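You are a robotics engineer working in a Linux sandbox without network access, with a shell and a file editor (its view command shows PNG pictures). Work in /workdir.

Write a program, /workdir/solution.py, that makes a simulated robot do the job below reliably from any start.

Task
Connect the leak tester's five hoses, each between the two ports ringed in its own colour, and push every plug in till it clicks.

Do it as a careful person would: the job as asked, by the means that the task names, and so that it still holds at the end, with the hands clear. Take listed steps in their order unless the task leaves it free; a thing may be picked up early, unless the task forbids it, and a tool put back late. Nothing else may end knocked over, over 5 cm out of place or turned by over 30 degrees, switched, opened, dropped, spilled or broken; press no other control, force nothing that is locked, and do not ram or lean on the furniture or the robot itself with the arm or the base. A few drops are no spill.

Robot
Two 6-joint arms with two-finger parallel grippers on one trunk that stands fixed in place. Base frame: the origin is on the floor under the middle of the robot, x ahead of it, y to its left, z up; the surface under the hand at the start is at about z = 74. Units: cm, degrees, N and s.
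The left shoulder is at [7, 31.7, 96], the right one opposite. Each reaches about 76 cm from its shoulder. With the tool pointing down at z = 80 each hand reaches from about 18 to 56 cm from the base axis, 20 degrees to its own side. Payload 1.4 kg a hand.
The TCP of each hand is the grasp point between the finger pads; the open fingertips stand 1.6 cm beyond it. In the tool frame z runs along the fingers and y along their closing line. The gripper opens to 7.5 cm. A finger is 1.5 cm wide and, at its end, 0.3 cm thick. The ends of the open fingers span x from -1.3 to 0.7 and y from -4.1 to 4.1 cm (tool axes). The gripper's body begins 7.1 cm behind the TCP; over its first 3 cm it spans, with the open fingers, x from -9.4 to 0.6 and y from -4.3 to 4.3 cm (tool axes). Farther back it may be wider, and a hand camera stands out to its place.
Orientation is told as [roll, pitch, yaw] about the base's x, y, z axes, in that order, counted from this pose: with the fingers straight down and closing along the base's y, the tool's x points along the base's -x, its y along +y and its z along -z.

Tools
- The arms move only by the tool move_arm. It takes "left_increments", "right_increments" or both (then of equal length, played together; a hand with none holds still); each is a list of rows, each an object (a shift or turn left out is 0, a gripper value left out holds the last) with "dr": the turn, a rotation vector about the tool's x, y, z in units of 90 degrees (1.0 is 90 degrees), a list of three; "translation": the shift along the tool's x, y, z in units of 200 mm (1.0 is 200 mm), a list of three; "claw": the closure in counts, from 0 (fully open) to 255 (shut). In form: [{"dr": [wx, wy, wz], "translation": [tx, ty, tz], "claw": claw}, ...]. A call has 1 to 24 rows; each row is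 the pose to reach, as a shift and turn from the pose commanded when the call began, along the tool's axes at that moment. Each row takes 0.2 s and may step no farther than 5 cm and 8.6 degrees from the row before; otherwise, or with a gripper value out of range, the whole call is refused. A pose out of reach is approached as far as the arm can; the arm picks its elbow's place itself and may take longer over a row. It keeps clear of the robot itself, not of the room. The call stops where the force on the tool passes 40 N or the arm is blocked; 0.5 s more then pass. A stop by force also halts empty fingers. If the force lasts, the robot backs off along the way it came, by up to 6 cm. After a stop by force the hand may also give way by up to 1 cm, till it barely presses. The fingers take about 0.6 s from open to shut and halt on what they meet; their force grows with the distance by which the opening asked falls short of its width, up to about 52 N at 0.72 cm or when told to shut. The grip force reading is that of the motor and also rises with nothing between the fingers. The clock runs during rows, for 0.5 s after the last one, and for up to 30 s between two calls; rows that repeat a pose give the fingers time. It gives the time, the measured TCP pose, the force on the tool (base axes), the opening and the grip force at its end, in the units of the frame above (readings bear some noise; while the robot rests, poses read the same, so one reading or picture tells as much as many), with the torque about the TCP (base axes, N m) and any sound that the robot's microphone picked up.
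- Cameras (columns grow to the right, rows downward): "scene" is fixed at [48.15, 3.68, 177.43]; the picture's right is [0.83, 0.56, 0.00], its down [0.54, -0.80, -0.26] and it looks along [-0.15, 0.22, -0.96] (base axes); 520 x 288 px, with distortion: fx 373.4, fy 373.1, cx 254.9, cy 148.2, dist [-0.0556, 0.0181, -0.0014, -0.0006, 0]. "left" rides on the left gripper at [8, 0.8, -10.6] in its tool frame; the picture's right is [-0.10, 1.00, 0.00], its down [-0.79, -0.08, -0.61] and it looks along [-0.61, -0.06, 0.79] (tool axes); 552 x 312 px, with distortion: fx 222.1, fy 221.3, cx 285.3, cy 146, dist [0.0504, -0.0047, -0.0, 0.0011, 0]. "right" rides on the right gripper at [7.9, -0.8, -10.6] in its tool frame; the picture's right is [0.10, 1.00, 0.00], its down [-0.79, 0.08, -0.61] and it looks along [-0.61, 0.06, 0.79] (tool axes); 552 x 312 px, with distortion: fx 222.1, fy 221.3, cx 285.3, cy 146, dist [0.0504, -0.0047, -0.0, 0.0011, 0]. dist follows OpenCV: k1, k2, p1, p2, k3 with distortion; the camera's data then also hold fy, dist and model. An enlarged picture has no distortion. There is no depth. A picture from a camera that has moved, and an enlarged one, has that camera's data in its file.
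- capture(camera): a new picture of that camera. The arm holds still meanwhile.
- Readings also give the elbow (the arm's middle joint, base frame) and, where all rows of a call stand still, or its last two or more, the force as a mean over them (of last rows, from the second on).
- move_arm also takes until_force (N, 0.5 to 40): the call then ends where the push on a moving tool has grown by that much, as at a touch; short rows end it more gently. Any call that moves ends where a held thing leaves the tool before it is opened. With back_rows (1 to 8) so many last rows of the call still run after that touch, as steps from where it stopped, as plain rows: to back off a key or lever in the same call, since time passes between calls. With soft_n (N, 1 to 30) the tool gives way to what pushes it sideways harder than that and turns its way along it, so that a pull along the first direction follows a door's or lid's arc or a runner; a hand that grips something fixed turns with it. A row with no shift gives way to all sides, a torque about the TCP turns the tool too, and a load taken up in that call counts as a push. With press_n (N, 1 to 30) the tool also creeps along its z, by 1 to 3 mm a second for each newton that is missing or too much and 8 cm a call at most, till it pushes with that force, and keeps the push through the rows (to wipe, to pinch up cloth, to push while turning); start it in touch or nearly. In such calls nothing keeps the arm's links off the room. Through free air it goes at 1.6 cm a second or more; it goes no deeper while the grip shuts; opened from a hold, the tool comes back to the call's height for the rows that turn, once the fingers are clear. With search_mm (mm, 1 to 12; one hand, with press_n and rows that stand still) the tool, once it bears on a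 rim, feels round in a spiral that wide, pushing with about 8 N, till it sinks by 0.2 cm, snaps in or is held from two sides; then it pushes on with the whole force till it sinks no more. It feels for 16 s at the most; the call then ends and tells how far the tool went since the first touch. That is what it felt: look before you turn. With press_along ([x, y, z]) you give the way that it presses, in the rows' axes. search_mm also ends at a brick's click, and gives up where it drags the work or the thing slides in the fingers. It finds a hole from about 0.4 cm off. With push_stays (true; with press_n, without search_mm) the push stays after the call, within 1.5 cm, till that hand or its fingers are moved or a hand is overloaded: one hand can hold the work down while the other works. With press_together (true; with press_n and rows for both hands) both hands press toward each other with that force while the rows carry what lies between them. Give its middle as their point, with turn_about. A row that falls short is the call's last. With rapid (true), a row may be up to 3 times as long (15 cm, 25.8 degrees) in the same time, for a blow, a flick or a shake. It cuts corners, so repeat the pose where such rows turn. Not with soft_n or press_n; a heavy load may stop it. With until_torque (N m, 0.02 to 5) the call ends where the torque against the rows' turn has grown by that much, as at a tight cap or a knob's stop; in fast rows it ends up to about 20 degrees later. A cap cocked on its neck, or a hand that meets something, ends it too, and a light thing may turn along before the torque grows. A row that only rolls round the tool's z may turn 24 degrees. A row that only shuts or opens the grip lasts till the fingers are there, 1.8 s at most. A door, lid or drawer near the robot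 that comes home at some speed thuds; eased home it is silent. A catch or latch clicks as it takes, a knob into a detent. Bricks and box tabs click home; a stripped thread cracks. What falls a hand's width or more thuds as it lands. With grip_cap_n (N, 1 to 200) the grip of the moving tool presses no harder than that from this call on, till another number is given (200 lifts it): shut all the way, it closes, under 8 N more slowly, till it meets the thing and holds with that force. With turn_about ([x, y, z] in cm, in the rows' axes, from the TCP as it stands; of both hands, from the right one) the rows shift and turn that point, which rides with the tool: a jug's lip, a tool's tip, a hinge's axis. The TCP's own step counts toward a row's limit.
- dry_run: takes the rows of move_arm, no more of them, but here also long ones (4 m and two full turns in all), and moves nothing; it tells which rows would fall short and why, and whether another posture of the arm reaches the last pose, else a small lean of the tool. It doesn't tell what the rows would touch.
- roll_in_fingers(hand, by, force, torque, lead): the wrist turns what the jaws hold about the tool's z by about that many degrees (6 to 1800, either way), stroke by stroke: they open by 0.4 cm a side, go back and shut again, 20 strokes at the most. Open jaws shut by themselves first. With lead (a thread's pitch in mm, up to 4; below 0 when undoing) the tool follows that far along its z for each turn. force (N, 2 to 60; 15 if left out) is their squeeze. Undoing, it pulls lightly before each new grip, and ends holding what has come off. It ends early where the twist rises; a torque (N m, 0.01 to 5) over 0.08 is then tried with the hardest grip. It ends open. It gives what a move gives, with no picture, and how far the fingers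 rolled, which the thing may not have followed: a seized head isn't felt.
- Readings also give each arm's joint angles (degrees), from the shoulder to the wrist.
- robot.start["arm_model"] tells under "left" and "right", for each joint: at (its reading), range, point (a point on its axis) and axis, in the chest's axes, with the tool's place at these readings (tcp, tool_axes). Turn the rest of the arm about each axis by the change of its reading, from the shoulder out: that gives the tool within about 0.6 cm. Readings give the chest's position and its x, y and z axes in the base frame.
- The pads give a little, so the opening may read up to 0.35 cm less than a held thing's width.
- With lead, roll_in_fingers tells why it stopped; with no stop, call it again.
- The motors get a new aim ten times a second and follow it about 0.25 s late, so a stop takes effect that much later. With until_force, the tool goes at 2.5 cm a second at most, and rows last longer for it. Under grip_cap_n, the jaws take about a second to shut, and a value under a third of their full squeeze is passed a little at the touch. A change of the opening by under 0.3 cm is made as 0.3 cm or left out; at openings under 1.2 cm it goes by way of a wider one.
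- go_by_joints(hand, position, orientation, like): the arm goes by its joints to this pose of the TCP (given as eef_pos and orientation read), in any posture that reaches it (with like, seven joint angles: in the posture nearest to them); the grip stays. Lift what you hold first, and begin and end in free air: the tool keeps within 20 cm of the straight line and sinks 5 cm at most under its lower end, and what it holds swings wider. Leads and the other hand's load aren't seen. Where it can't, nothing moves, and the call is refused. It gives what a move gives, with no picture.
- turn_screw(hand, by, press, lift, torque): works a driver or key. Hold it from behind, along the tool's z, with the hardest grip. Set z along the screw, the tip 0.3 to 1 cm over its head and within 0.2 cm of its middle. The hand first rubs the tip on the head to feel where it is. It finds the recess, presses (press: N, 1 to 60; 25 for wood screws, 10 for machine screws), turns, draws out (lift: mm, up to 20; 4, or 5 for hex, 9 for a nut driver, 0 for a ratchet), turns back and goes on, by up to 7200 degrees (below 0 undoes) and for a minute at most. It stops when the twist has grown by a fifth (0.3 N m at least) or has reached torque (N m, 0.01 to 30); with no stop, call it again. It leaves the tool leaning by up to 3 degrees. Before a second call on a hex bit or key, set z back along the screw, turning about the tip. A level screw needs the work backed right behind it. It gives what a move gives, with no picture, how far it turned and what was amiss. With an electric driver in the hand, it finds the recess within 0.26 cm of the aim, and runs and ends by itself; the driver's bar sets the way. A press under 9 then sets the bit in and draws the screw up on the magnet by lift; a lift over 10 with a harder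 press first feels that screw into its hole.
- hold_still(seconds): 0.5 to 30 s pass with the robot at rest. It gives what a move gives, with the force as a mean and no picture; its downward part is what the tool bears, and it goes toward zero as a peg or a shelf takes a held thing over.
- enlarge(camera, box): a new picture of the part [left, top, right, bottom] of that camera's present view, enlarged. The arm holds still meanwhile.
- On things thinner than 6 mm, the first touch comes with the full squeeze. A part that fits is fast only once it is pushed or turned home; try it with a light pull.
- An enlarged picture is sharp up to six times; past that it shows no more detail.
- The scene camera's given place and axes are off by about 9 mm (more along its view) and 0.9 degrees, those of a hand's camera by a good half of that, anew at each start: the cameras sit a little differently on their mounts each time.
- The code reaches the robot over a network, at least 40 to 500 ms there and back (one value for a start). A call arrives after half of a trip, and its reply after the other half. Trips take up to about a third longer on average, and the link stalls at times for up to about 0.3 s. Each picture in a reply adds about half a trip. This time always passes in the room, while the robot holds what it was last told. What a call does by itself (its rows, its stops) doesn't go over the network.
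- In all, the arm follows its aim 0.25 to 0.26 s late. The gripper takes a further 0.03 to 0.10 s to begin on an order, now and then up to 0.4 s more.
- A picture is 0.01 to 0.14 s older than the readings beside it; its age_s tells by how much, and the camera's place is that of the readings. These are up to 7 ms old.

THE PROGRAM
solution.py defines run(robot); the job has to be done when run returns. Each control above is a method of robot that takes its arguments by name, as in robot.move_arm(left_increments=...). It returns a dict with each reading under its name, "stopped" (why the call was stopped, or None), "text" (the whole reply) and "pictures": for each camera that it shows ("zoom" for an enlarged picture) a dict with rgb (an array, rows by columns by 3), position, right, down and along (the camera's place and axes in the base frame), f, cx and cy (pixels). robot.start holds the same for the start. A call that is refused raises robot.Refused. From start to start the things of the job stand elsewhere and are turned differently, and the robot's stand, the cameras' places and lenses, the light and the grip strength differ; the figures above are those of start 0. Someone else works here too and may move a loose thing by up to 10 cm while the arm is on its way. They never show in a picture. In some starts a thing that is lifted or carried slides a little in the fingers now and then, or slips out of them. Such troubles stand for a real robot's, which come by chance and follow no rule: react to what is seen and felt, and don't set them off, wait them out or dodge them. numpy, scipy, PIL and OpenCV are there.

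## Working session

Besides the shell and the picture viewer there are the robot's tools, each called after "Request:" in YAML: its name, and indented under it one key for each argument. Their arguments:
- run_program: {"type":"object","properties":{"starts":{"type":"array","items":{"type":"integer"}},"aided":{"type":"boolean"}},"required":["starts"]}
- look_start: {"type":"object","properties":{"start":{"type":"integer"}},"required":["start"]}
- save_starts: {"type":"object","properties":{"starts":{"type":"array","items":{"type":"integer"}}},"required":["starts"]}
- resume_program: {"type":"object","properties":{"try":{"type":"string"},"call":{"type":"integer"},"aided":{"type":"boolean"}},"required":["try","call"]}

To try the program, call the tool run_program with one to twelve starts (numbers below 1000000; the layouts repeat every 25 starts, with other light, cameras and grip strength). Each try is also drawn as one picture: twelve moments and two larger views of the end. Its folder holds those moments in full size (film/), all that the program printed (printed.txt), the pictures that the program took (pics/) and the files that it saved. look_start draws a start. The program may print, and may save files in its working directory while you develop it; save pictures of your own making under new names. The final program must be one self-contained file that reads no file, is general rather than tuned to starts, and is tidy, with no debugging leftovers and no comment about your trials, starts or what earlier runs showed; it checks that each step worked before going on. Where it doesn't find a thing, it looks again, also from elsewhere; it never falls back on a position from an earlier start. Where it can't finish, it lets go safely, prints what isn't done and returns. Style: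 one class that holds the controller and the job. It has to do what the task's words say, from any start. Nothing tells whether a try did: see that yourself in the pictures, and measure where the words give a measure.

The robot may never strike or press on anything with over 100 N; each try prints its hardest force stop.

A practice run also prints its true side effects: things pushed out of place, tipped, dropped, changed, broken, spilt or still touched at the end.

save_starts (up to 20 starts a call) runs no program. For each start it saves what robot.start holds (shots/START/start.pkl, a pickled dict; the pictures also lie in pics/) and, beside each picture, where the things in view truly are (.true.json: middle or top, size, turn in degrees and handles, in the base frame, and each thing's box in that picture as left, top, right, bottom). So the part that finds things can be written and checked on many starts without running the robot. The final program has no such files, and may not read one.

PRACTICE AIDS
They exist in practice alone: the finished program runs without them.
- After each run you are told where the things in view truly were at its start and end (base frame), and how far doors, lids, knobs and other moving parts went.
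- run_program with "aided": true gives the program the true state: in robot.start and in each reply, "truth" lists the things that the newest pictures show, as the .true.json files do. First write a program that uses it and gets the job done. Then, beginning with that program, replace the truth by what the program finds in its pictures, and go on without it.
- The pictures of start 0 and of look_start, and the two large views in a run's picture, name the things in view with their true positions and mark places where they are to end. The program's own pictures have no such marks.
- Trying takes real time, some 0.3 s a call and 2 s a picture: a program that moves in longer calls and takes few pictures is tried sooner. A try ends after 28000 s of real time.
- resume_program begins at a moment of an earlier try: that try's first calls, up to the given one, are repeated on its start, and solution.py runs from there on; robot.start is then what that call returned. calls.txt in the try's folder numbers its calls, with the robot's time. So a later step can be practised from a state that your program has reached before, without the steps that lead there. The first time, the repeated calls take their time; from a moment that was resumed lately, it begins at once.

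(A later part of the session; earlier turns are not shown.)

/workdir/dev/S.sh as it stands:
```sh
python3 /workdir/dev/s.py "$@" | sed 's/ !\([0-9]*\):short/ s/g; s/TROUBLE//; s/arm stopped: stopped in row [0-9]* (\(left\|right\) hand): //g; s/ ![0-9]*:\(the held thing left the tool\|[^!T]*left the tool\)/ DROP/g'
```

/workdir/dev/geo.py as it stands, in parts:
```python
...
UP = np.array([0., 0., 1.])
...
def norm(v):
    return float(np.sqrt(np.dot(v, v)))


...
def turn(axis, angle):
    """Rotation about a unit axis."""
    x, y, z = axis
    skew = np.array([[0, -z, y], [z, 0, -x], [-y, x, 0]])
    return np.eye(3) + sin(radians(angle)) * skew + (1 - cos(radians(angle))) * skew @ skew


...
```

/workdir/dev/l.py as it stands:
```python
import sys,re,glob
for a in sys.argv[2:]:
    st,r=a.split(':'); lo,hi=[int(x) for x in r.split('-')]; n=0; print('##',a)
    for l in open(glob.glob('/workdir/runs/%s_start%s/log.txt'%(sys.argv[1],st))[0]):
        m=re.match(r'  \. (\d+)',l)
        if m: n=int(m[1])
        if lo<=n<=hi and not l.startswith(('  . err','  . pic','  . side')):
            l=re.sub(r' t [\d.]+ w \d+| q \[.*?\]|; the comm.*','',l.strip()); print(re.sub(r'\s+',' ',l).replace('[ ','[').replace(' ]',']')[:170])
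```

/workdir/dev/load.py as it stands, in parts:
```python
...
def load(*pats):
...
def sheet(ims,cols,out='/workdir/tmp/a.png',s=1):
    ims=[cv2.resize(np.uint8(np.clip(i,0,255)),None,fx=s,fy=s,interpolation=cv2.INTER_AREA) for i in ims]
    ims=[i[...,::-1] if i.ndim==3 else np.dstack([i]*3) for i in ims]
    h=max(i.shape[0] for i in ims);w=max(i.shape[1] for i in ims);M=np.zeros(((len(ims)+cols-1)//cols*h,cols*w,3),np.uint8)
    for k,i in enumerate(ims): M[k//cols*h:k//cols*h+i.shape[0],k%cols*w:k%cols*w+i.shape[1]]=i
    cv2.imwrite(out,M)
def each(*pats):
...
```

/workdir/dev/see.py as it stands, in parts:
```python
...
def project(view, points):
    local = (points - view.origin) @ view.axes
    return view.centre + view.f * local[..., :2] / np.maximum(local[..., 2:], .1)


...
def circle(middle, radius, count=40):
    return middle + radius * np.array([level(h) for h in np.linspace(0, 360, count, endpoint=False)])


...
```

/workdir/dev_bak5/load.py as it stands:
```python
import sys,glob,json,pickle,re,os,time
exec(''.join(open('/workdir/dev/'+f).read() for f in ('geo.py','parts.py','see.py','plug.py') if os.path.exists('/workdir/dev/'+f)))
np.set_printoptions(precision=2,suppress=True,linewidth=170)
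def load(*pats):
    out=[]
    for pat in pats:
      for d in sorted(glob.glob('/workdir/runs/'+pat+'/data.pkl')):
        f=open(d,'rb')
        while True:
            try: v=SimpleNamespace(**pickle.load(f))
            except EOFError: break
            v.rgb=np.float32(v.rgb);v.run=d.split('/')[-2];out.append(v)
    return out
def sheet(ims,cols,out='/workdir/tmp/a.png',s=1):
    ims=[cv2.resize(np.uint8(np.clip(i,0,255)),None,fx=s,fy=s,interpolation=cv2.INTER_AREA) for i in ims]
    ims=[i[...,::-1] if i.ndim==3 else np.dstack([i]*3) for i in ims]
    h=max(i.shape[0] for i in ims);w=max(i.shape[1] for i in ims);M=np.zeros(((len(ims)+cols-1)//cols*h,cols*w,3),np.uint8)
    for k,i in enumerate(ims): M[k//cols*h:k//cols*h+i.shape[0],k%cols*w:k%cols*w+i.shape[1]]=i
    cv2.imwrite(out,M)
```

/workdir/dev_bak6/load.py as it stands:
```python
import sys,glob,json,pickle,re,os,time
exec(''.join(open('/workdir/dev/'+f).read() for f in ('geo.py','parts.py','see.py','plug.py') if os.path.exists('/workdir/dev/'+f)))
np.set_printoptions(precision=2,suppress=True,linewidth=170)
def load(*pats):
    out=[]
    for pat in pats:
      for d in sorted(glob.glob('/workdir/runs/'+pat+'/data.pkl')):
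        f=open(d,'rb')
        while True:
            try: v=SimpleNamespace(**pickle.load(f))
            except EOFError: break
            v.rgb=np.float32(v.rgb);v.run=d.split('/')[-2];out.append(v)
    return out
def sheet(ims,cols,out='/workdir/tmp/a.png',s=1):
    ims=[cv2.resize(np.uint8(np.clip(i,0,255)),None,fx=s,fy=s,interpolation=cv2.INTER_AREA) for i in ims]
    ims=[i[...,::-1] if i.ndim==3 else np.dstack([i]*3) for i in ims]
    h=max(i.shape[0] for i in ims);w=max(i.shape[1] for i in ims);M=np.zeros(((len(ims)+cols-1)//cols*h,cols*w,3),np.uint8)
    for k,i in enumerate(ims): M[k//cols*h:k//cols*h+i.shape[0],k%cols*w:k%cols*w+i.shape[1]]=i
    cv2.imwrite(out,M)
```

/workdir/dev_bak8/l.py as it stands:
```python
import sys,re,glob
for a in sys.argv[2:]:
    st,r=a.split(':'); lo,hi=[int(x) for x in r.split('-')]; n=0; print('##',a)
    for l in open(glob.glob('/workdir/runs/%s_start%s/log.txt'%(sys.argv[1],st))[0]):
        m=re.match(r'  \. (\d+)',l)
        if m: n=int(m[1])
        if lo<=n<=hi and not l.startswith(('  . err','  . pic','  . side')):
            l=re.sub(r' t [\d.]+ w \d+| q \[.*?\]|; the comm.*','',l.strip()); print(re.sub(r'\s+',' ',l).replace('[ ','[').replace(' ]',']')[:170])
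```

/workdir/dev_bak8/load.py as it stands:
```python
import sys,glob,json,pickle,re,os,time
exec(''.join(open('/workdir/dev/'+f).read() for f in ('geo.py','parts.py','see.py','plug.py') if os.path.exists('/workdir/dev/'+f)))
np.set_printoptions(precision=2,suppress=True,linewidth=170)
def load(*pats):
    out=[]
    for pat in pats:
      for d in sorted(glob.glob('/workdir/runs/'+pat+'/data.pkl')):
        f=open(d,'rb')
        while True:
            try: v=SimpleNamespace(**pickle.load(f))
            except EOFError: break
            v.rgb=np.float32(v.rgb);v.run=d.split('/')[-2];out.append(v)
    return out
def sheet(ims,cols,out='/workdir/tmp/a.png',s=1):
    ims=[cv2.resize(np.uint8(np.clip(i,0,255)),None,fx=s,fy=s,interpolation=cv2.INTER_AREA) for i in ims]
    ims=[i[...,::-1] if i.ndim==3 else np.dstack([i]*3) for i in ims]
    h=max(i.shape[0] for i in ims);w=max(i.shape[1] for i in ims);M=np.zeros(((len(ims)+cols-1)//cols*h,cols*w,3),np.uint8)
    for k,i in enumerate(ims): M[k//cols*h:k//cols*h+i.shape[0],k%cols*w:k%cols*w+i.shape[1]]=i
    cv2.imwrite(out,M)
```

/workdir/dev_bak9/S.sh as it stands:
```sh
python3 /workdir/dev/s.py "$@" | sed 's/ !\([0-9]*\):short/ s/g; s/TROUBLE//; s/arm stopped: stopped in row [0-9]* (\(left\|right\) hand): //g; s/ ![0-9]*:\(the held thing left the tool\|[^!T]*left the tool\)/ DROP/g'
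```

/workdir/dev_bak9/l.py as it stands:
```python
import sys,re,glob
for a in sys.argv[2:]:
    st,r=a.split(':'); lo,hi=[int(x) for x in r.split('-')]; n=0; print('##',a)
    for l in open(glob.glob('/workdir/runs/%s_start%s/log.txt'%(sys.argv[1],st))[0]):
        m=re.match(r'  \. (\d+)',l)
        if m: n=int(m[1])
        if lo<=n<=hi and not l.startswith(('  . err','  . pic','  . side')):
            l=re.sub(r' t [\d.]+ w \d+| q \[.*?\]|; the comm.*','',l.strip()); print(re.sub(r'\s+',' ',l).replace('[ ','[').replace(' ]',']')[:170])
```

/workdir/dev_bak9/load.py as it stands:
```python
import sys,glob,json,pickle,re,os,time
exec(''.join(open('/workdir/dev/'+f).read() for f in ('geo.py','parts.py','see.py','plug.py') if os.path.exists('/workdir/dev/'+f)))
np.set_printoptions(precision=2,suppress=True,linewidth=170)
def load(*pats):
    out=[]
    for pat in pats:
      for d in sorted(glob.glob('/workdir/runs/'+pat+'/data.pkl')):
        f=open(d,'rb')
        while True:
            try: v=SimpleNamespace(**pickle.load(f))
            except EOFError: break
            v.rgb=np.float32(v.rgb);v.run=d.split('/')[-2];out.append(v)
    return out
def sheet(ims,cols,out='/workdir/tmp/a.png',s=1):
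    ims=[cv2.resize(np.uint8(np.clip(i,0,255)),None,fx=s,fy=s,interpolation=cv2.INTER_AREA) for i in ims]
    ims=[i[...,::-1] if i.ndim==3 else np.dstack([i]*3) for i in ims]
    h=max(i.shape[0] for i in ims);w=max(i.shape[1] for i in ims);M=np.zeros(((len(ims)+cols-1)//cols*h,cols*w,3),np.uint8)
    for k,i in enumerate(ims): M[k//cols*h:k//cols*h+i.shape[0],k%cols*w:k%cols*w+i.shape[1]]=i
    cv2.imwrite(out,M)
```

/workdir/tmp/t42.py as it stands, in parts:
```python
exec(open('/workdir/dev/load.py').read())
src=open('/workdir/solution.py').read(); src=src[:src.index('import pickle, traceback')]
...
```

Request:
run_program:
  starts: [20,45,70,36,25,35,21,24]
  aided: true

```text
start 20: the program ran to its end; ended at 162 s after 94 calls; force stops 0; side effects: none; picture: runs/035_start20/film.png
truly, at the start (base frame, cm): blue hose middle [55.0, -8.6, 74.4]; blue plug middle [55.4, 7.7, 74.7], turned -1.0 degrees; blue plug middle [54.6, -24.9, 74.7], turned 178.0 degrees; red hose middle [62.8, -6.6, 74.4]; red plug middle [63.6, 9.7, 74.7], turned -3.0 degrees; red plug middle [61.9, -22.8, 74.7], turned 177.0 degrees; white hose middle [75.8, -16.7, 74.4]; white plug middle [74.0, -0.5, 74.7], turned 7.0 degrees; white plug middle [77.7, -32.9, 74.7], turned -178.0 degrees; green hose middle [57.3, -51.9, 74.4]; green plug middle [58.7, -35.7, 74.7], turned -4.0 degrees; green plug middle [55.8, -68.1, 74.7], turned 171.0 degrees; yellow hose middle [62.5, -50.7, 74.4]; yellow plug middle [64.4, -34.5, 74.7], turned -7.0 degrees; yellow plug middle [60.5, -66.9, 74.7], turned 173.0 degrees; plunger middle [50.8, 37.3, 80.7], turned -50.0 degrees
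truly, at the end (base frame, cm): blue hose middle [55.0, -8.6, 74.4]; blue plug middle [55.4, 7.7, 74.7], turned -1.0 degrees; blue plug middle [54.6, -24.9, 74.7], turned 178.0 degrees; red hose middle [62.8, -6.6, 74.4]; red plug middle [63.6, 9.7, 74.7], turned 172.0 degrees; red plug middle [61.9, -22.8, 74.7], turned -2.0 degrees; white hose middle [63.6, -14.7, 74.6]; white plug middle [58.6, -30.0, 74.7], turned -13.0 degrees; green hose middle [57.3, -51.9, 74.4]; green plug middle [58.7, -35.7, 74.7], turned -4.0 degrees; green plug middle [55.8, -68.1, 74.7], turned 171.0 degrees; yellow hose middle [62.5, -50.7, 74.4]; yellow plug middle [64.4, -34.5, 74.7], turned -7.0 degrees; yellow plug middle [60.5, -66.9, 74.7], turned 173.0 degrees; leak tester middle [39.7, -28.2, 76.8], turned -90.0 degrees; plunger middle [50.8, 47.3, 80.7], turned -90.0 degrees

start 45: the program ran to its end; ended at 279 s after 155 calls; force stops 0; side effects: none; picture: runs/035_start45/film.png
truly, at the start (base frame, cm): blue hose middle [55.0, -8.6, 74.4]; blue plug middle [55.4, 7.7, 74.7], turned -1.0 degrees; blue plug middle [54.6, -24.9, 74.7], turned 178.0 degrees; red hose middle [62.8, -6.6, 74.4]; red plug middle [63.6, 9.7, 74.7], turned -3.0 degrees; red plug middle [61.9, -22.8, 74.7], turned 177.0 degrees; white hose middle [75.8, -16.7, 74.4]; white plug middle [74.0, -0.5, 74.7], turned 7.0 degrees; white plug middle [77.7, -32.9, 74.7], turned -178.0 degrees; green hose middle [57.3, -51.9, 74.4]; green plug middle [58.7, -35.7, 74.7], turned -4.0 degrees; green plug middle [55.8, -68.1, 74.7], turned 171.0 degrees; yellow hose middle [62.5, -50.7, 74.4]; yellow plug middle [64.4, -34.5, 74.7], turned -7.0 degrees; yellow plug middle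 [60.5, -66.9, 74.7], turned 173.0 degrees; plunger middle [50.8, 37.3, 80.7], turned -50.0 degrees
truly, at the end (base frame, cm): blue hose middle [55.0, -8.6, 74.4]; blue plug middle [55.4, 7.7, 74.7], turned -1.0 degrees; blue plug middle [54.6, -24.9, 74.7], turned 178.0 degrees; red hose middle [62.8, -6.6, 74.4]; red plug middle [63.6, 9.7, 74.7], turned -3.0 degrees; red plug middle [61.9, -22.8, 74.7], turned 177.0 degrees; white hose middle [66.9, -18.6, 74.4]; white plug middle [64.9, -34.5, 74.7], turned 2.0 degrees; green hose middle [57.3, -51.9, 74.4]; green plug middle [58.7, -35.7, 74.7], turned -4.0 degrees; green plug middle [55.8, -68.1, 74.7], turned 171.0 degrees; yellow hose middle [61.6, -52.0, 74.4]; yellow plug middle [63.4, -35.8, 74.7], turned -10.0 degrees; yellow plug middle [60.4, -68.2, 74.7], turned 176.0 degrees; leak tester middle [39.7, -28.2, 76.8], turned -90.0 degrees; plunger middle [50.8, 42.3, 80.7], turned -70.0 degrees
Setback: the white plug was missed
Setback: the white plug was missed
Setback: the white plug was missed

start 70: the program ran to its end; ended at 222 s after 148 calls; force stops 0; side effects: none; picture: runs/035_start70/film.png
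truly, at the start (base frame, cm): blue hose middle [55.0, -8.6, 74.4]; blue plug middle [55.4, 7.7, 74.7], turned -1.0 degrees; blue plug middle [54.6, -24.9, 74.7], turned 178.0 degrees; red hose middle [62.8, -6.6, 74.4]; red plug middle [63.6, 9.7, 74.7], turned -3.0 degrees; red plug middle [61.9, -22.8, 74.7], turned 177.0 degrees; white hose middle [75.8, -16.7, 74.4]; white plug middle [74.0, -0.5, 74.7], turned 7.0 degrees; white plug middle [77.7, -32.9, 74.7], turned -178.0 degrees; green hose middle [57.3, -51.9, 74.4]; green plug middle [58.7, -35.7, 74.7], turned -4.0 degrees; green plug middle [55.8, -68.1, 74.7], turned 171.0 degrees; yellow hose middle [62.5, -50.7, 74.4]; yellow plug middle [64.4, -34.5, 74.7], turned -7.0 degrees; yellow plug middle [60.5, -66.9, 74.7], turned 173.0 degrees; leak tester middle [39.7, -28.2, 76.8], turned -90.0 degrees
truly, at the end (base frame, cm): blue hose middle [55.0, -8.6, 74.4]; blue plug middle [55.4, 7.7, 74.7], turned -1.0 degrees; blue plug middle [54.6, -24.9, 74.7], turned 178.0 degrees; red hose middle [61.7, -6.4, 74.4]; red plug middle [63.6, 9.7, 74.7], turned 1.0 degrees; red plug middle [57.0, -21.9, 74.7], turned 132.0 degrees; white hose middle [62.4, -14.1, 74.4]; white plug middle [67.9, 1.2, 74.7], turned -22.0 degrees; white plug middle [58.1, -29.8, 74.7], turned -7.0 degrees; green hose middle [57.3, -51.9, 74.4]; green plug middle [58.7, -35.7, 74.7], turned -4.0 degrees; green plug middle [55.8, -68.1, 74.7], turned 171.0 degrees; yellow hose middle [62.4, -50.9, 74.4]; yellow plug middle [63.4, -34.6, 74.7], turned 1.0 degrees; yellow plug middle [60.3, -67.0, 74.7], turned 170.0 degrees; leak tester middle [39.7, -28.2, 76.8], turned -90.0 degrees
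Setback: the white plug was missed
Setback: the white plug was missed

start 36: the program ran to its end; ended at 222 s after 145 calls; force stops 1, the hardest at 40 N; side effects: none; picture: runs/035_start36/film.png
truly, at the start (base frame, cm): blue hose middle [60.0, -6.2, 74.4]; blue plug middle [60.0, 10.1, 74.7], turned 0.0 degrees; blue plug middle [60.0, -22.5, 74.7], turned 180.0 degrees; red hose middle [63.4, -5.3, 74.4]; red plug middle [63.1, 11.0, 74.7], turned 2.0 degrees; red plug middle [63.7, -21.6, 74.7], turned -179.0 degrees; white hose middle [71.8, -9.6, 74.4]; white plug middle [71.9, 6.7, 74.7], turned 0.0 degrees; white plug middle [71.8, -25.9, 74.7], turned 176.0 degrees; green hose middle [56.3, -45.3, 74.4]; green plug middle [60.8, -29.7, 74.7], turned -15.0 degrees; green plug middle [51.8, -61.0, 74.7], turned 164.0 degrees; yellow hose middle [60.7, -53.3, 74.4]; yellow plug middle [65.3, -37.6, 74.7], turned -16.0 degrees; yellow plug middle [56.0, -68.9, 74.7], turned 163.0 degrees; leak tester middle [43.4, -28.6, 76.9], turned -83.0 degrees
truly, at the end (base frame, cm): blue hose middle [60.0, -6.2, 74.4]; blue plug middle [60.0, 10.1, 74.7], turned 0.0 degrees; blue plug middle [60.0, -22.5, 74.7], turned 180.0 degrees; red hose middle [63.4, -5.3, 74.4]; red plug middle [63.1, 11.0, 74.7], turned 2.0 degrees; red plug middle [63.7, -21.6, 74.7], turned -179.0 degrees; white hose middle [72.0, -9.5, 74.4]; white plug middle [71.6, 6.8, 74.7], turned 1.0 degrees; white plug middle [73.2, -25.8, 74.7], turned -176.0 degrees; green hose middle [56.3, -45.3, 74.4]; green plug middle [60.8, -29.7, 74.7], turned -15.0 degrees; green plug middle [51.8, -61.0, 74.7], turned 164.0 degrees; yellow hose middle [60.7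, -53.3, 74.4]; yellow plug middle [65.3, -37.6, 74.7], turned -16.0 degrees; yellow plug middle [56.0, -68.9, 74.7], turned 163.0 degrees; leak tester middle [43.4, -28.6, 76.9], turned -83.0 degrees
Setback: the white plug was missed
Setback: the white plug was missed
Setback: the white plug was missed
Setback: the arm stopped: stopped in row 4 (right hand): the force on the tool passed its limit at 40 N (the readings are from after the stop); the commanded pose is now the measured one

start 25: the program ran to its end; ended at 184 s after 128 calls; force stops 0; side effects: none; picture: runs/035_start25/film.png
truly, at the start (base frame, cm): blue hose middle [53.2, 45.0, 74.5]; blue plug middle [54.7, 61.2, 74.7], turned -11.0 degrees; blue plug middle [53.2, 28.7, 74.7], turned -177.0 degrees; red hose middle [38.8, 46.3, 74.4]; red plug middle [35.3, 62.2, 74.7], turned 34.0 degrees; red plug middle [42.2, 30.4, 74.7], turned -169.0 degrees; white hose middle [54.0, 53.3, 74.4]; white plug middle [50.6, 69.3, 74.7], turned -170.0 degrees; white plug middle [58.1, 37.5, 74.7], turned 13.0 degrees; green hose middle [39.0, 8.9, 74.4]; green plug middle [45.1, 24.1, 74.7], turned -21.0 degrees; green plug middle [33.0, -6.2, 74.7], turned -18.0 degrees; yellow hose middle [60.9, 25.2, 74.4]; yellow plug middle [65.1, 41.0, 74.7], turned -15.0 degrees; yellow plug middle [56.7, 9.4, 74.7], turned 165.0 degrees; leak tester middle [26.7, 34.2, 76.9], turned -91.0 degrees
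truly, at the end (base frame, cm): blue hose middle [53.2, 45.0, 74.5]; blue plug middle [54.7, 61.2, 74.7], turned -11.0 degrees; blue plug middle [53.2, 28.7, 74.7], turned -177.0 degrees; red hose middle [43.1, 45.7, 74.4]; red plug middle [45.8, 60.6, 74.7], turned 160.0 degrees; red plug middle [47.9, 31.4, 74.7], turned 37.0 degrees; white hose middle [54.0, 53.3, 74.4]; white plug middle [50.6, 69.3, 74.7], turned -170.0 degrees; white plug middle [58.1, 37.5, 74.7], turned 13.0 degrees; green hose middle [41.7, 9.4, 74.4]; green plug middle [46.5, 24.8, 74.7], turned 172.0 degrees; green plug middle [33.8, -4.8, 74.7], turned -35.0 degrees; yellow hose middle [60.9, 25.2, 74.4]; yellow plug middle [65.1, 41.0, 74.7], turned -15.0 degrees; yellow plug middle [56.7, 9.4, 74.7], turned 165.0 degrees; leak tester middle [30.7, 33.0, 76.9], turned -91.0 degrees

start 35: the program ran to its end; ended at 124 s after 79 calls; force stops 0; side effects: none; picture: runs/035_start35/film.png
truly, at the start (base frame, cm): blue hose middle [44.1, 55.1, 74.4]; blue plug middle [45.1, 71.3, 74.7], turned -3.0 degrees; blue plug middle [43.0, 38.8, 74.7], turned 176.0 degrees; red hose middle [48.5, 52.7, 74.4]; red plug middle [48.4, 69.0, 74.7], turned 0.0 degrees; red plug middle [48.3, 36.4, 74.7], turned 178.0 degrees; white hose middle [57.4, 47.8, 74.4]; white plug middle [53.1, 63.6, 74.7], turned 16.0 degrees; white plug middle [61.7, 32.1, 74.7], turned -169.0 degrees; green hose middle [53.8, 18.2, 74.4]; green plug middle [54.8, 34.5, 74.7], turned 179.0 degrees; green plug middle [52.8, 2.0, 74.7], turned -1.0 degrees; yellow hose middle [55.9, 18.0, 74.6]; yellow plug middle [48.7, 32.4, 74.7], turned 35.0 degrees; yellow plug middle [58.5, 2.2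, 74.7], turned -177.0 degrees; worn segment middle [24.8, -12.2, 75.4], turned -55.0 degrees
truly, at the end (base frame, cm): blue hose middle [45.3, 55.2, 74.4]; blue plug middle [45.2, 71.5, 74.7], turned -179.0 degrees; blue plug middle [45.0, 38.9, 74.7], turned -1.0 degrees; red hose middle [48.5, 52.7, 74.4]; red plug middle [48.4, 69.0, 74.7], turned 0.0 degrees; red plug middle [48.3, 36.4, 74.7], turned 178.0 degrees; white hose middle [57.4, 47.8, 74.4]; white plug middle [53.1, 63.6, 74.7], turned 16.0 degrees; white plug middle [61.7, 32.1, 74.7], turned -169.0 degrees; green hose middle [53.8, 18.2, 74.4]; green plug middle [54.8, 34.5, 74.7], turned 179.0 degrees; green plug middle [52.8, 2.0, 74.7], turned -1.0 degrees; yellow hose middle [55.9, 18.0, 74.6]; yellow plug middle [48.7, 32.4, 74.7], turned 35.0 degrees; yellow plug middle [58.5, 2.2, 74.7], turned -177.0 degrees; leak tester middle [32.4, 38.2, 76.8], turned -88.0 degrees

start 21: the program ran to its end; ended at 99 s after 65 calls; force stops 0; side effects: none; picture: runs/035_start21/film.png
truly, at the start (base frame, cm): blue hose middle [50.4, 52.1, 74.4]; blue plug middle [41.7, 65.9, 74.7], turned -146.0 degrees; blue plug middle [59.7, 38.7, 74.7], turned 38.0 degrees; red hose middle [48.7, 52.7, 74.5]; red plug middle [48.9, 69.0, 74.7], turned -179.0 degrees; red plug middle [48.7, 36.4, 74.7], turned 0.0 degrees; white hose middle [52.1, 53.9, 74.6]; white plug middle [51.7, 70.2, 74.7], turned 1.0 degrees; white plug middle [51.8, 37.6, 74.7], turned -174.0 degrees; green hose middle [50.6, 12.5, 74.4]; green plug middle [46.1, 28.1, 74.7], turned -164.0 degrees; green plug middle [55.3, -3.2, 74.7], turned 16.0 degrees; yellow hose middle [54.8, 15.0, 74.5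]; yellow plug middle [60.3, 30.4, 74.7], turned -20.0 degrees; yellow plug middle [48.2, 0.1, 74.7], turned 156.0 degrees; leak tester middle [28.3, 36.6, 76.8], turned -94.0 degrees
truly, at the end (base frame, cm): blue hose middle [50.4, 52.1, 74.4]; blue plug middle [41.7, 65.9, 74.7], turned -146.0 degrees; blue plug middle [59.7, 38.7, 74.7], turned 38.0 degrees; red hose middle [48.7, 52.7, 74.5]; red plug middle [48.9, 69.0, 74.7], turned -179.0 degrees; red plug middle [48.7, 36.4, 74.7], turned 0.0 degrees; white hose middle [52.1, 53.9, 74.6]; white plug middle [51.7, 70.2, 74.7], turned 1.0 degrees; white plug middle [51.8, 37.6, 74.7], turned -174.0 degrees; green hose middle [50.6, 12.5, 74.4]; green plug middle [46.1, 28.1, 74.7], turned -164.0 degrees; green plug middle [55.3, -3.2, 74.7], turned 16.0 degrees; yellow hose middle [54.8, 15.0, 74.5]; yellow plug middle [60.3, 30.4, 74.7], turned -20.0 degrees; yellow plug middle [48.2, 0.1, 74.7], turned 156.0 degrees; leak tester middle [31.1, 36.4, 76.8], turned -90.0 degrees

start 24: the program ran to its end; ended at 130 s after 97 calls; force stops 0; side effects: none; picture: runs/035_start24/film.png
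truly, at the start (base frame, cm): blue hose middle [42.2, 53.6, 74.5]; blue plug middle [41.6, 69.9, 74.7], turned 2.0 degrees; blue plug middle [43.2, 37.4, 74.7], turned -172.0 degrees; red hose middle [40.7, 57.7, 74.6]; red plug middle [34.3, 72.7, 74.7], turned 19.0 degrees; red plug middle [48.6, 43.5, 74.7], turned -145.0 degrees; white hose middle [55.0, 52.6, 74.4]; white plug middle [58.2, 68.6, 74.7], turned -10.0 degrees; white plug middle [51.9, 36.6, 74.7], turned -8.0 degrees; green hose middle [40.4, 10.4, 74.4]; green plug middle [44.0, 26.3, 74.7], turned -12.0 degrees; green plug middle [36.9, -5.5, 74.7], turned 163.0 degrees; yellow hose middle [57.6, 17.8, 74.4]; yellow plug middle [57.7, 34.1, 74.7], turned 0.0 degrees; yellow plug middle [57.4, 1.5, 74.7], turned 179.0 degrees; leak tester middle [25.7, 35.4, 76.8], turned -86.0 degrees
truly, at the end (base frame, cm): blue hose middle [45.6, 54.0, 74.5]; blue plug middle [44.8, 70.3, 74.8], turned -64.0 degrees; blue plug middle [46.0, 37.7, 74.8], turned -119.0 degrees; red hose middle [44.4, 57.9, 74.6]; red plug middle [36.0, 71.8, 74.7], turned -142.0 degrees; red plug middle [50.4, 42.8, 74.7], turned 14.0 degrees; white hose middle [55.0, 52.6, 74.4]; white plug middle [58.2, 68.6, 74.7], turned -10.0 degrees; white plug middle [51.9, 36.6, 74.7], turned -8.0 degrees; green hose middle [43.6, 10.9, 74.4]; green plug middle [47.1, 26.7, 74.7], turned 176.0 degrees; green plug middle [37.4, -4.1, 74.7], turned -27.0 degrees; yellow hose middle [57.6, 17.8, 74.4]; yellow plug middle [57.7, 34.1, 74.7], turned 0.0 degrees; yellow plug middle [57.4, 1.5, 74.7], turned 179.0 degrees; leak tester middle [30.3, 35.8, 76.8], turned -89.0 degrees
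```

```bash
cd /workdir; sh dev/S.sh '035_*'; python3 dev/l.py 035 36:30-145 | cut -c1-220 | grep -v "spotted\|err" | head -120
```

```text
#### 035_start20
35(0) W[47,-6 h-81 d6] pinch white [47.62 -3.51 -4.2 ] 45 aside -0.08 [-0.48 0.17 0.14] shift [-10.2 0.12 0. ] pinched 0.71
69(0) W[38,-6 h-85 d5] c6 at(-0.3,0.7,0.1) laid out [29.31 -2.29 -0.67]
#### 035_start21 band 25.0 {'red': 0, 'yellow': 0, 'green': 0, 'blue': 0, 'white': 0} follow(2.0,-1.1,5.3) follow(0.6,0.1,-1.4)
#### 035_start24 band 26.8 {'red': 67, 'yellow': 0, 'green': 58, 'blue': 55, 'white': 0} pinch red [24.48 19.46 -4.2 ] 0 aside 0.39 [-0.24 -0.17 -0.02] shift [4.95 0.33 0. ] pinched 0.44 band 26.8 {'red': 0, 'yellow': 0, 'green': 63, 'blue': 0, 'white': 0} pinch green [ 25.01 -18.27 -4.2 ] 0 aside -0.27 [-0.64 0.02 -0.09] shift [2.81 0.19 0. ] pinched 0.4 band 26.8 {'red': 0, 'yellow': 0, 'green': 19, 'blue': 0, 'white': 0} pinch green [ 26.13 -22.53 -4.2 ] 0 aside -0.4 [-0.38 0.09 -0.09] shift [1.67 0.11 0. ] pinched 0.44 band 26.8 {'red': 0, 'yellow': 0, 'green': 0, 'blue': 0, 'white': 0} follow(2.8,1.7,-7.0) follow(1.7,-0.9,4.6)
#### 035_start25 band 26.6 {'red': 43, 'yellow': 0, 'green': 82, 'blue': 0, 'white': 0} pinch green [ 25.01 -19.15 -4.2 ] 0 aside -0.23 [-0.5 0.08 -0.37] shift [ 2.74 -0.09 0. ] pinched 0.42 band 26.6 {'red': 44, 'yellow': 0, 'green': 72, 'blue': 0, 'white': 0} pinch green [ 25.33 -21.27 -4.2 ] 0 aside -0.29 [-0.43 0.18 -0.39] shift [ 2.2 -0.07 0. ] pinched 0.44 band 26.6 {'red': 55, 'yellow': 0, 'green': 0, 'blue': 0, 'white': 0} pinch red [23.4 2.34 -4.2 ] 0 aside -0.29 [-0.2 -0.23 -0.4 ] shift [ 4.48 -0.15 0. ] pinched 0.44 band 26.6 {'red': 65, 'yellow': 0, 'green': 0, 'blue': 0, 'white': 0} pinch red [24.11 4.44 -4.2 ] 0 aside -0.2 [-0.47 -0.24 -0.4 ] shift [ 3.59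 -0.12 0. ] pinched 0.44 band 26.6 {'red': 78, 'yellow': 0, 'green': 0, 'blue': 0, 'white': 0} pinch red [26.18 1.84 -4.2 ] 0 aside -0.23 [-0.8 0. -0.39] shift [ 3.51 -0.12 0. ] pinched 0.44 follow(0.8,-0.5,2.2) follow(2.2,0.1,-5.5) follow(1.0,-0.7,3.2)
#### 035_start35 band 26.4 {'red': 0, 'yellow': 0, 'green': 0, 'blue': 59, 'white': 0} pinch blue [26. 7.13 -4.2 ] 0 aside -0.29 [-0.49 -0.13 -0.28] shift [1.57 0.05 0. ] pinched 0.46 band 26.4 {'red': 0, 'yellow': 0, 'green': 0, 'blue': 0, 'white': 0} follow(2.6,1.4,-6.2) follow(2.2,-1.4,5.8)
#### 035_start36
31(0) W[38,-1 h-80 d16] c6 at(0.0,-0.4,-0.5) T52:white was missed
56(0) W[38,-1 h-79 d18] c6 T79:white was missed
83(0) W[38,-1 h-91 d0] c6 at(-0.0,0.8,-0.0) T105:white was missed
109(0) W[41,31 h87 d0] !139:rce on the tool passed its limit at 40 N T139:f
#### 035_start45
35(0) W[47,-6 h-84 d0] pinch white [47.98 -3.14 -4.2 ] 45 aside -0.38 [-0.71 -0.18 0.14] shift [-13.8 0.12 0. ] pinched 0.64
73(0) W[35,-6 h-81 d6] hov1.0(0.8,-0.3) at(-0.2,0.7,0.0) T104:white was missed
108(0) W[35,-7 h-89 d-4] c5 at(-0.7,0.5,0.1) T124:white was missed
128(0) W[35,-8 h-88 d0] c7 at(-0.3,0.8,0.2) T149:white was missed
#### 035_start70
35(0) W[47,-5 h-84 d0] pinch white [47.58 -3.27 -4.2 ] 45 aside -0.25 [-0.66 -0.07 0.09] shift [-12. 0.18 0. ] pinched 0.65
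66(0) W[36,-6 h-83 d0] hov1.1(-0.3,0.1) c8 T84:white was missed
88(0) W[36,-6 h-82 d10] c4 T111:white was missed
115(0) W[39,-7 h-90 d0] hov1.5(-0.3,0.6) c4 at(-0.1,0.8,0.1) rg-0.5 laid out [28.85 -2.23 -1.18]
## 36:30-145
. 30 pad [5.26 0.66 13.34] lag [-0. 0. -0.3] F [0.4, 0.5, 0.0] op 7.5 right joints allow a turn about the tool's z of: [110.0, -130.0]
== mark 31 []
. 32 pad [18.25 0.65 18.47] lag [-0.1 -0.2 0.5] F [2.0, 0.8, 1.0] op 7.5 right joints allow a turn about the tool's z of: [120.0, -120.0]
. 34 pad [18.89 -19.09 16.08] lag [-0.3 0.3 0.2] F [0.2, 1.2, 0.2] op 7.5 right joints allow a turn about the tool's z of: [120.0, -120.0]
. 36 pad [18.6 20.53 16.01] lag [0.1 -0.3 0.2] F [-1.3, -0.4, -0.2] op 7.5 right joints allow a turn about the tool's z of: [120.0, -120.0]
. 38 pad [34.14 0.22 4.17] lag [-0.1 0.3 0.6] F [-3.2, -0.3, 0.0] op 7.5 right joints allow a turn about the tool's z of: [40.0, -70.0]
. 40 pad [31.6 -4.6 6.08] lag [-0. 0.1 -0.4] F [2.8, -0.7, -0.1] op 7.5 right joints allow a turn about the tool's z of: [10.0, -80.0]
. 42 pad [33.82 -0.49 4.2] lag [-0.2 -0.3 -0.5] F [-0.1, 0.2, -0.2] op 7.5 right joints allow a turn about the tool's z of: [120.0, -120.0]
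measured white [37.91 -1.12 -3.55] [0.16 -0.95 -0.28]
. 44 pad [35.91 -1.03 0.2] lag [0.2 -0.2 1.] F [0.6, 0.3, 1.7] op 2.6 right joints allow a turn about the tool's z of: [50.0, -30.0]
hover 1.39 [-0.15 -0. 0.] cost 6.0 lift 0
. 46 pad [37.47 -0.55 -2.03] lag [0.3 -0.1 0.6] F [2.8, 0.3, 0.8] op 2.6 right joints allow a turn about the tool's z of: [30.0, -30.0]
. 47 pad [36.64 -0.67 -3.21] lag [-0.4 -0.3 -1.4] F [2.6, -0.2, -0.6] op 2.6 right joints allow a turn about the tool's z of: [30.0, -30.0]
. 48 pad [37.39 -0.77 -1.99] lag [-0.2 -0.3 -1.] F [3.1, -0.5, -0.2] op 2.6 right joints allow a turn about the tool's z of: [30.0, -30.0]
. 49 pad [38.14 -0.43 -3.08] lag [0.3 -0.1 0.7] F [-2.3, -0.9, 0.5] op 2.6 right joints allow a turn about the tool's z of: [10.0, -30.0]
. 50 pad [37.78 -0.58 -3.83] lag [0.4 0.1 0.7] F [-2.6, 0.0, 1.1] op 2.6 right joints allow a turn about the tool's z of: [20.0, -30.0]
. 51 pad [38.06 -0.65 -2.91] lag [-0.2 0.2 -0.4] F [1.8, 0.6, -0.2] op 2.6 right joints allow a turn about the tool's z of: [10.0, -30.0]
grasp at [0. -0.4 -0.46] dz 0.5906861909715673 shift [0. 0.36 -0.]
. 52 pad [38.06 -0.67 -2.93] lag [-0.2 0.2 -0.4] F [-0.8, -0.4, -0.4] op 0.0 right joints allow a turn about the tool's z of: [10.0, -30.0]
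TROUBLE the white plug was missed
. 55 pad [38.08 -0.62 -2.65] lag [0. 0. 0.3] F [-3.0, 0.0, 0.8] op 2.6 right joints allow a turn about the tool's z of: [10.0, -30.0]
. 56 pad [38.61 -0.61 4.97] lag [0.2 0.2 0.8] F [-3.6, 0.4, -0.4] op 2.6 right joints allow a turn about the tool's z of: [0.0, -30.0]
== mark 56 []
. 57 pad [18.38 0.88 17.91] lag [0. 0.2 -0.7] F [1.6, 0.9, -0.2] op 2.6 right joints allow a turn about the tool's z of: [120.0, -120.0]
. 59 pad [19.05 -19.32 16.47] lag [-0.2 0.2 0.2] F [-2.0, 0.8, -0.7] op 2.6 right joints allow a turn about the tool's z of: [120.0, -120.0]
. 61 pad [18.66 20.62 16.5] lag [0. -0.2 0.3] F [-2.2, -0.4, -0.6] op 2.6 right joints allow a turn about the tool's z of: [120.0, -120.0]
. 63 pad [27.97 -8.09 13.79] lag [0.1 0.3 0.4] F [-1.7, 0.2, -1.2] op 2.6 right joints allow a turn about the tool's z of: [120.0, -120.0]
. 65 pad [27.67 9.76 13.92] lag [0.1 -0.1 0.6] F [-0.4, -0.8, 0.0] op 2.6 right joints allow a turn about the tool's z of: [120.0, -120.0]
. 67 pad [34.39 -0.26 4.69] lag [0.1 0.2 1.1] F [0.0, 0.4, 0.7] op 2.6 right joints allow a turn about the tool's z of: [40.0, -60.0]
. 69 pad [31.68 -4.97 6.72] lag [0. 0.1 0.2] F [2.4, -0.7, 0.5] op 2.6 right joints allow a turn about the tool's z of: [10.0, -80.0]
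. 71 pad [33.84 -0.78 4.04] lag [-0.2 -0.2 -0.7] F [0.5, 0.4, 0.2] op 2.6 right joints allow a turn about the tool's z of: [110.0, -120.0]
measured white [37.86 -1.12 -3.45] [0.18 -0.93 -0.32]
. 73 pad [35.95 -1.38 0.29] lag [0.3 -0.2 1.1] F [1.0, 0.8, 1.2] op 2.6 right joints allow a turn about the tool's z of: [50.0, -30.0]
hover 1.4 [-0.15 -0. 0.] cost 6.0 lift 0
. 75 pad [37.25 -1.35 -1.89] lag [0.2 -0.2 0.8] F [-2.1, -0.9, 0.3] op 2.6 right joints allow a turn about the tool's z of: [30.0, -30.0]
. 76 pad [37.23 -1.31 -2.16] lag [0.3 -0.1 0.7] F [1.8, -0.5, 0.0] op 2.6 right joints allow a turn about the tool's z of: [30.0, -30.0]
. 77 pad [37.99 -1.25 -3.49] lag [0.4 -0.1 0.8] F [1.1, -0.4, 0.6] op 2.6 right joints allow a turn about the tool's z of: [20.0, -30.0]
grasp at [-0.06 -0.23 0.04] dz 0.07799190465296135 shift [-0.12 -0. -0.06]
. 79 pad [38.17 -1.25 -3.39] lag [0.6 -0.1 0.9] F [-1.3, 0.1, 2.1] op 0.0 right joints allow a turn about the tool's z of: [20.0, -30.0]
TROUBLE the white plug was missed
. 82 pad [38.45 -1.33 -3.08] lag [0.2 -0.1 0.3] F [1.6, 0.1, 0.5] op 2.6 right joints allow a turn about the tool's z of: [10.0, -30.0]
. 83 pad [39.11 -1.18 4.71] lag [0.4 -0. 1.] F [-3.9, -0.6, 0.7] op 2.6 right joints allow a turn about the tool's z of: [0.0, -30.0]
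== mark 83 []
. 84 pad [18.32 0.92 17.73] lag [0. 0. -0.8] F [-0.6, 0.5, -0.6] op 2.6 right joints allow a turn about the tool's z of: [120.0, -120.0]
. 86 pad [19.13 -18.95 16.44] lag [-0.2 0.4 0.1] F [-1.9, 0.1, -1.2] op 2.6 right joints allow a turn about the tool's z of: [120.0, -120.0]
. 88 pad [18.63 20.61 16.43] lag [0.1 -0.4 0.2] F [-1.9, -1.7, -0.9] op 2.6 right joints allow a turn about the tool's z of: [120.0, -120.0]
. 90 pad [27.69 -7.96 13.65] lag [-0.2 0.3 0.3] F [-1.9, 0.3, -0.8] op 2.6 right joints allow a turn about the tool's z of: [120.0, -120.0]
. 92 pad [27.61 9.79 13.73] lag [0.1 -0.1 0.4] F [-1.1, -1.5, 0.3] op 2.6 right joints allow a turn about the tool's z of: [120.0, -120.0]
. 94 pad [4.06 -22.72 18.25] lag [-0.1 0. 0.1] F [-0.7, 1.5, -0.1] op 2.6 right joints allow a turn about the tool's z of: [120.0, -120.0]
. 96 pad [34.6 -0.67 4.49] lag [0.1 -0.2 0.9] F [-2.6, 0.1, -0.1] op 2.6 right joints allow a turn about the tool's z of: [40.0, -50.0]
. 98 pad [33.38 -2.41 3.68] lag [0. 0.2 -0.5] F [2.6, -0.3, -0.5] op 2.6 right joints allow a turn about the tool's z of: [190.0, -40.0]
measured white [38.38 -1.03 -3.98] [-0.02 -1. -0.]
. 100 pad [36.31 -0.88 -0.08] lag [0.2 -0. 0.9] F [-2.2, -0.5, 1.8] op 2.6 right joints allow a turn about the tool's z of: [50.0, -30.0]
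hover 1.5 [-0.15 0.3 0.] cost 6.0 lift 0.3975154334285378
. 102 pad [37.69 -0.59 -1.97] lag [0.3 -0.2 0.8] F [-3.4, -0.7, -0.4] op 2.6 right joints allow a turn about the tool's z of: [20.0, -30.0]
. 103 pad [37.57 -0.67 -2.18] lag [0.2 -0.2 0.7] F [-2.6, -0.8, -0.1] op 2.6 right joints allow a turn about the tool's z of: [30.0, -30.0]
. 104 pad [37.53 -0.56 -3.98] lag [1.3 -0. 3.] F [-3.7, -0.6, 5.5] op 2.6 right joints allow a turn about the tool's z of: [10.0, -30.0]
grasp at [-0.01 0.82 -0.03] dz -0.37940278950007666 shift [-0.13 0.23 0.]
. 105 pad [37.57 -0.61 -4.63] lag [1.3 -0.1 2.4] F [-2.4, 0.0, 2.1] op 0.0 right joints allow a turn about the tool's z of: [10.0, -30.0]
TROUBLE the white plug was missed
. 108 pad [38.56 -0.61 -3.78] lag [0.9 0.1 0.9] F [1.6, -0.7, 2.4] op 2.6 right joints allow a turn about the tool's z of: [10.0, -30.0]
. 109 pad [39.41 -0.48 4.3] lag [0.5 0. 1.2] F [-2.9, -0.1, -0.4] op 2.6 right joints allow a turn about the tool's z of: [0.0, -30.0]
== mark 109 []
. 110 pad [18.69 0.85 18.34] lag [0.3 0. -0.2] F [2.0, 0.3, 1.0] op 2.6 right joints allow a turn about the tool's z of: [120.0, -120.0]
. 112 pad [19.23 -19.15 16.65] lag [-0.1 0.2 0.4] F [0.6, -1.2, -0.3] op 2.6 right joints allow a turn about the tool's z of: [120.0, -120.0]
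. 114 pad [18.64 20.75 16.64] lag [0. -0.2 0.4] F [-0.2, 0.1, -2.0] op 2.6 right joints allow a turn about the tool's z of: [120.0, -120.0]
. 116 pad [27.67 -8.04 13.72] lag [-0.2 0.2 0.3] F [0.6, -0.4, 0.0] op 2.6 right joints allow a turn about the tool's z of: [120.0, -120.0]
. 118 pad [27.58 9.69 13.54] lag [0. -0.2 0.2] F [-1.4, -0.7, -0.1] op 2.6 right joints allow a turn about the tool's z of: [120.0, -120.0]
. 120 pad [4.01 -22.5 18.33] lag [-0.1 0.3 0.1] F [-0.5, 0.8, -0.4] op 2.6 right joints allow a turn about the tool's z of: [120.0, -120.0]
. 122 pad [3.33 23.8 18.21] lag [0.2 -0.2 0.1] F [-1.5, -1.5, -0.3] op 2.6 right joints allow a turn about the tool's z of: [120.0, -120.0]
. 124 pad [35.16 28.92 3.38] lag [-0.2 0.3 0.2] F [-3.3, -2.5, 0.0] op 2.6 right joints allow a turn about the tool's z of: [40.0, -10.0]
. 126 pad [34.69 27.42 2.29] lag [0.1 -0.4 -1.1] F [-0.1, -0.3, -0.3] op 2.6 right joints allow a turn about the tool's z of: [20.0, -20.0]
. 127 pad [34.53 27.57 2.22] lag [-0.1 -0.3 -1.2] F [-0.7, -0.5, -0.2] op 2.6 right joints allow a turn about the tool's z of: [20.0, -20.0]
. 129 pad [32.26 27.38 5.86] lag [-0.1 0.3 -0.5] F [3.0, 1.9, 1.0] op 2.6 right joints allow a turn about the tool's z of: [110.0, -120.0]
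measured white [40.51 31.38 -3.92] [0.05 1. 0.]
. 131 pad [24.92 24.34 13.7] lag [0.5 -0. -0.1] F [2.1, 1.1, 1.2] op 2.6 right joints allow a turn about the tool's z of: [120.0, -120.0]
. drift [0.39 -0. 0.11] [0.05 0.73 0.04]
. 135 pad [38.23 14.24 -0.18] lag [0. 0.4 0.6] F [-4.0, -2.2, -0.5] op 2.9 right joints allow a turn about the tool's z of: [0.0, -10.0]
. drift [-0.07 -0.13 0.11] [0.59 -0.18 -0.14]
. 139 pad [37.27 13.75 -3.38] lag [2.6 1.5 6.4] F [3.4, 0.9, 0.4] op 2.9 stopped in row 4 (right hand): the force on the tool passed its limit at 40 N (the readings are f
TROUBLE the arm stopped: stopped in row 4 (right hand): the force on the tool passed its limit at 40 N (the readings are from after the stop)
. 142 pad [37.23 13.87 -3.15] lag [-0.1 -0. -0.3] F [1.4, 0.6, -0.7] op 2.6 right joints allow a turn about the tool's z of: [0.0, -10.0]
. 143 pad [37.02 13.74 1.89] lag [-0.2 0. -1.4] F [3.8, 1.5, -1.1] op 2.6 right joints allow a turn about the tool's z of: [0.0, -60.0]
. 144 pad [37.12 13.76 1.95] lag [-0.1 0. -1.4] F [4.4, 0.7, 0.0] op 2.6 right joints allow a turn about the tool's z of: [0.0, -60.0]
. 145 pad [37.13 13.84 7.66] lag [-0.2 0.2 -1.2] F [-2.9, -0.2, -1.4] op 2.6 right joints allow a turn about the tool's z of: [0.0, -40.0]
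```

```bash
cd /workdir; cat > tmp/t43.py <<'EOF'
exec(open('/workdir/dev/load.py').read())
ims=[]
for v in each(*sys.argv[1:]):
    if v.tag not in('hover','pinch'): continue
    o,yaw=v.tester; L=lambda p:((np.array(p)-o)@turn(UP,yaw)).round(2)
    T=[t for t in v.truth if t['name']==v.colour+' plug']
    im=np.ascontiguousarray(np.uint8(v.rgb))
    if T:
        t=min(T,key=lambda t:norm(np.array(t['centre'])-v.middle))
        print(v.run,v.n,v.tag,'middle',L(v.middle),'true',L(t['centre']),t['yaw'],'table',round(v.table,2),'slant',round(degrees(acos(-v.R[2,2]))))
        cv2.circle(im,tuple(map(int,project(v,np.array(t['centre'])))),3,(0,255,0),-1)
    cv2.circle(im,tuple(map(int,project(v,v.middle))),3,(255,0,0),-1)
    cv2.putText(im,'%s %d'%(v.run,v.n),(5,15),0,.5,(0,0,0)); ims.append(im)
sheet(ims,4,s=.7)
EOF
python3 tmp/t43.py 035_start36 035_start45 035_start70 035_start20; ls runs/035_start*/pics | grep -c scene
```

```text
035_start36 45 hover middle [37.91 -1.12 -3.55] true [39.74 -1.45 -3.96] 176.0 table 74.06 slant 29
035_start36 74 hover middle [37.86 -1.12 -3.45] true [39.74 -1.45 -3.96] 176.0 table 74.06 slant 29
035_start36 101 hover middle [38.38 -1.03 -3.98] true [40.04 -1.48 -3.96] 2.0 table 74.06 slant 30
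035_start36 138 pinch middle [38.03 14.2  -4.2 ] true [41.14 -1.47 -3.96] -176.0 table 74.06 slant 30
035_start45 62 pinch middle [47.98 -3.14 -4.2 ] true [49.07 -6.19 -3.89] -178.0 table 73.99 slant 45
035_start45 93 hover middle [34.8  -5.85 -3.63] true [36.27 -6.41 -3.89] -5.0 table 73.99 slant 22
035_start45 120 hover middle [35.18 -7.35 -3.81] true [36.58 -7.6  -3.89] 3.0 table 73.99 slant 29
035_start45 144 hover middle [34.76 -7.55 -3.93] true [36.48 -7.9  -3.89] 2.0 table 73.99 slant 18
035_start70 58 pinch middle [47.58 -3.27 -4.2 ] true [49.12 -5.93 -3.93] -178.0 table 74.03 slant 45
035_start70 80 hover middle [36.19 -5.72 -3.91] true [37.42 -6.2  -3.93] 174.0 table 74.03 slant 18
035_start70 106 hover middle [35.75 -6.23 -3.67] true [37.73 -6.8  -3.93] -3.0 table 74.03 slant 20
035_start70 130 hover middle [38.53 -6.77 -3.94] true [39.74 -6.97 -3.93] 2.0 table 74.03 slant 19
035_start20 60 pinch middle [47.62 -3.51 -4.2 ] true [49.08 -6.04 -3.88] -178.0 table 73.98 slant 45
035_start20 83 hover middle [38.32 -6.15 -3.8 ] true [39.59 -6.46 -3.88] -2.0 table 73.98 slant 24
16
```

View /workdir/tmp/a.png

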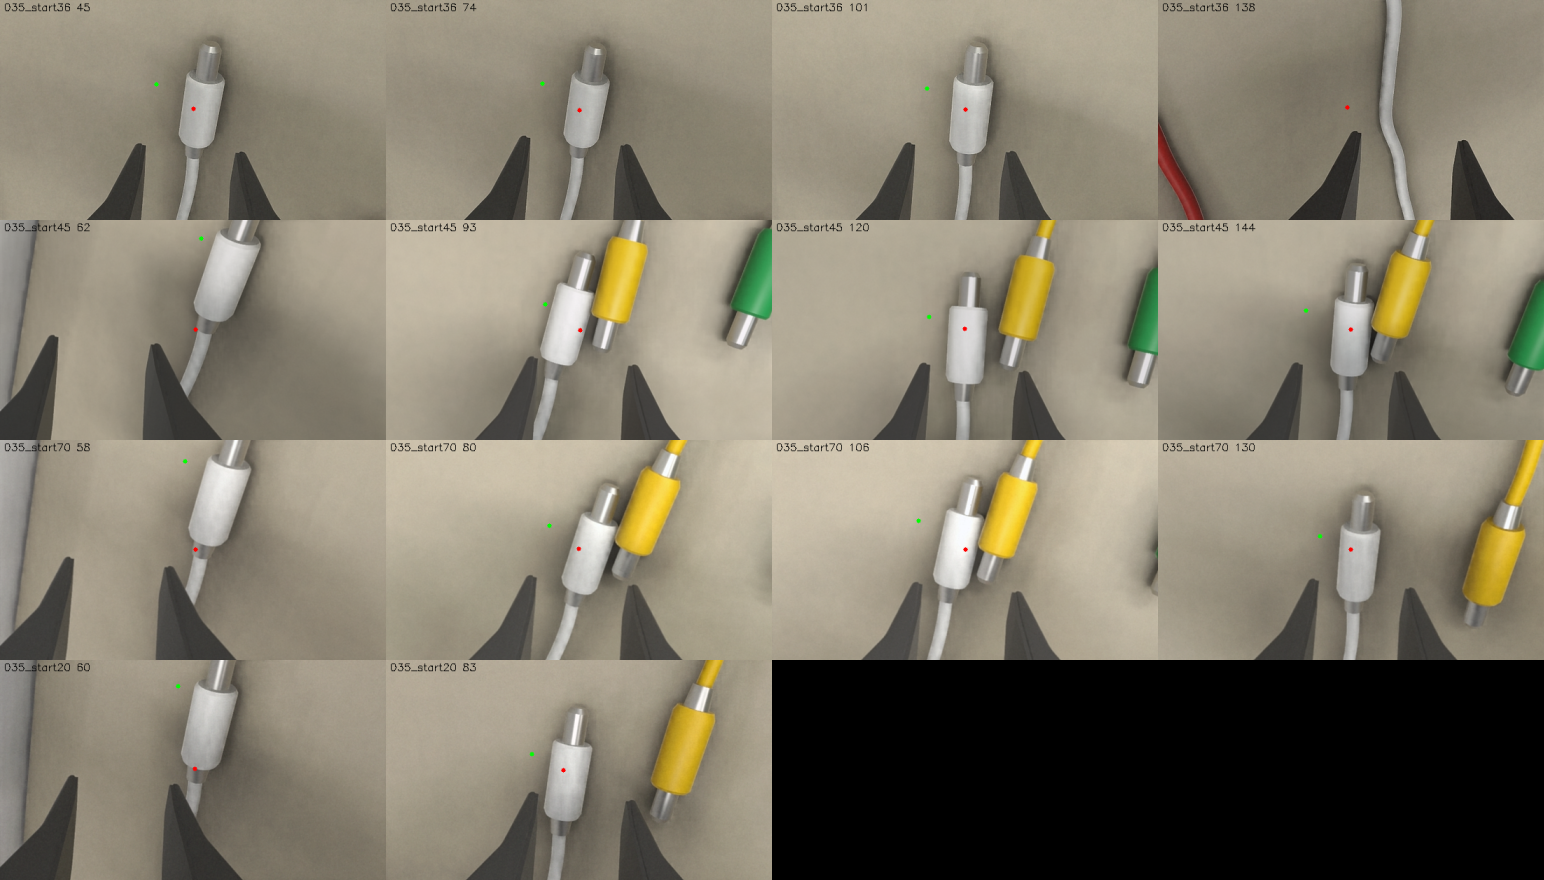

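```bash
cd /workdir; cat > tmp/t44.py <<'EOF'
exec(open('/workdir/dev/load.py').read())
ims=[]
for run in sys.argv[2:]:
    V=[v for v in each(run) if v.tag in sys.argv[1].split(',')]
    for v in V:
        im=np.ascontiguousarray(np.uint8(v.rgb)); cv2.putText(im,'%s %d'%(v.run,v.n),(5,300),0,.6,(255,0,0)); ims.append(im)
sheet(ims,3,s=.85)
EOF
python3 tmp/t44.py survey 035_start25 035_start24
```

```text
(no output)
```

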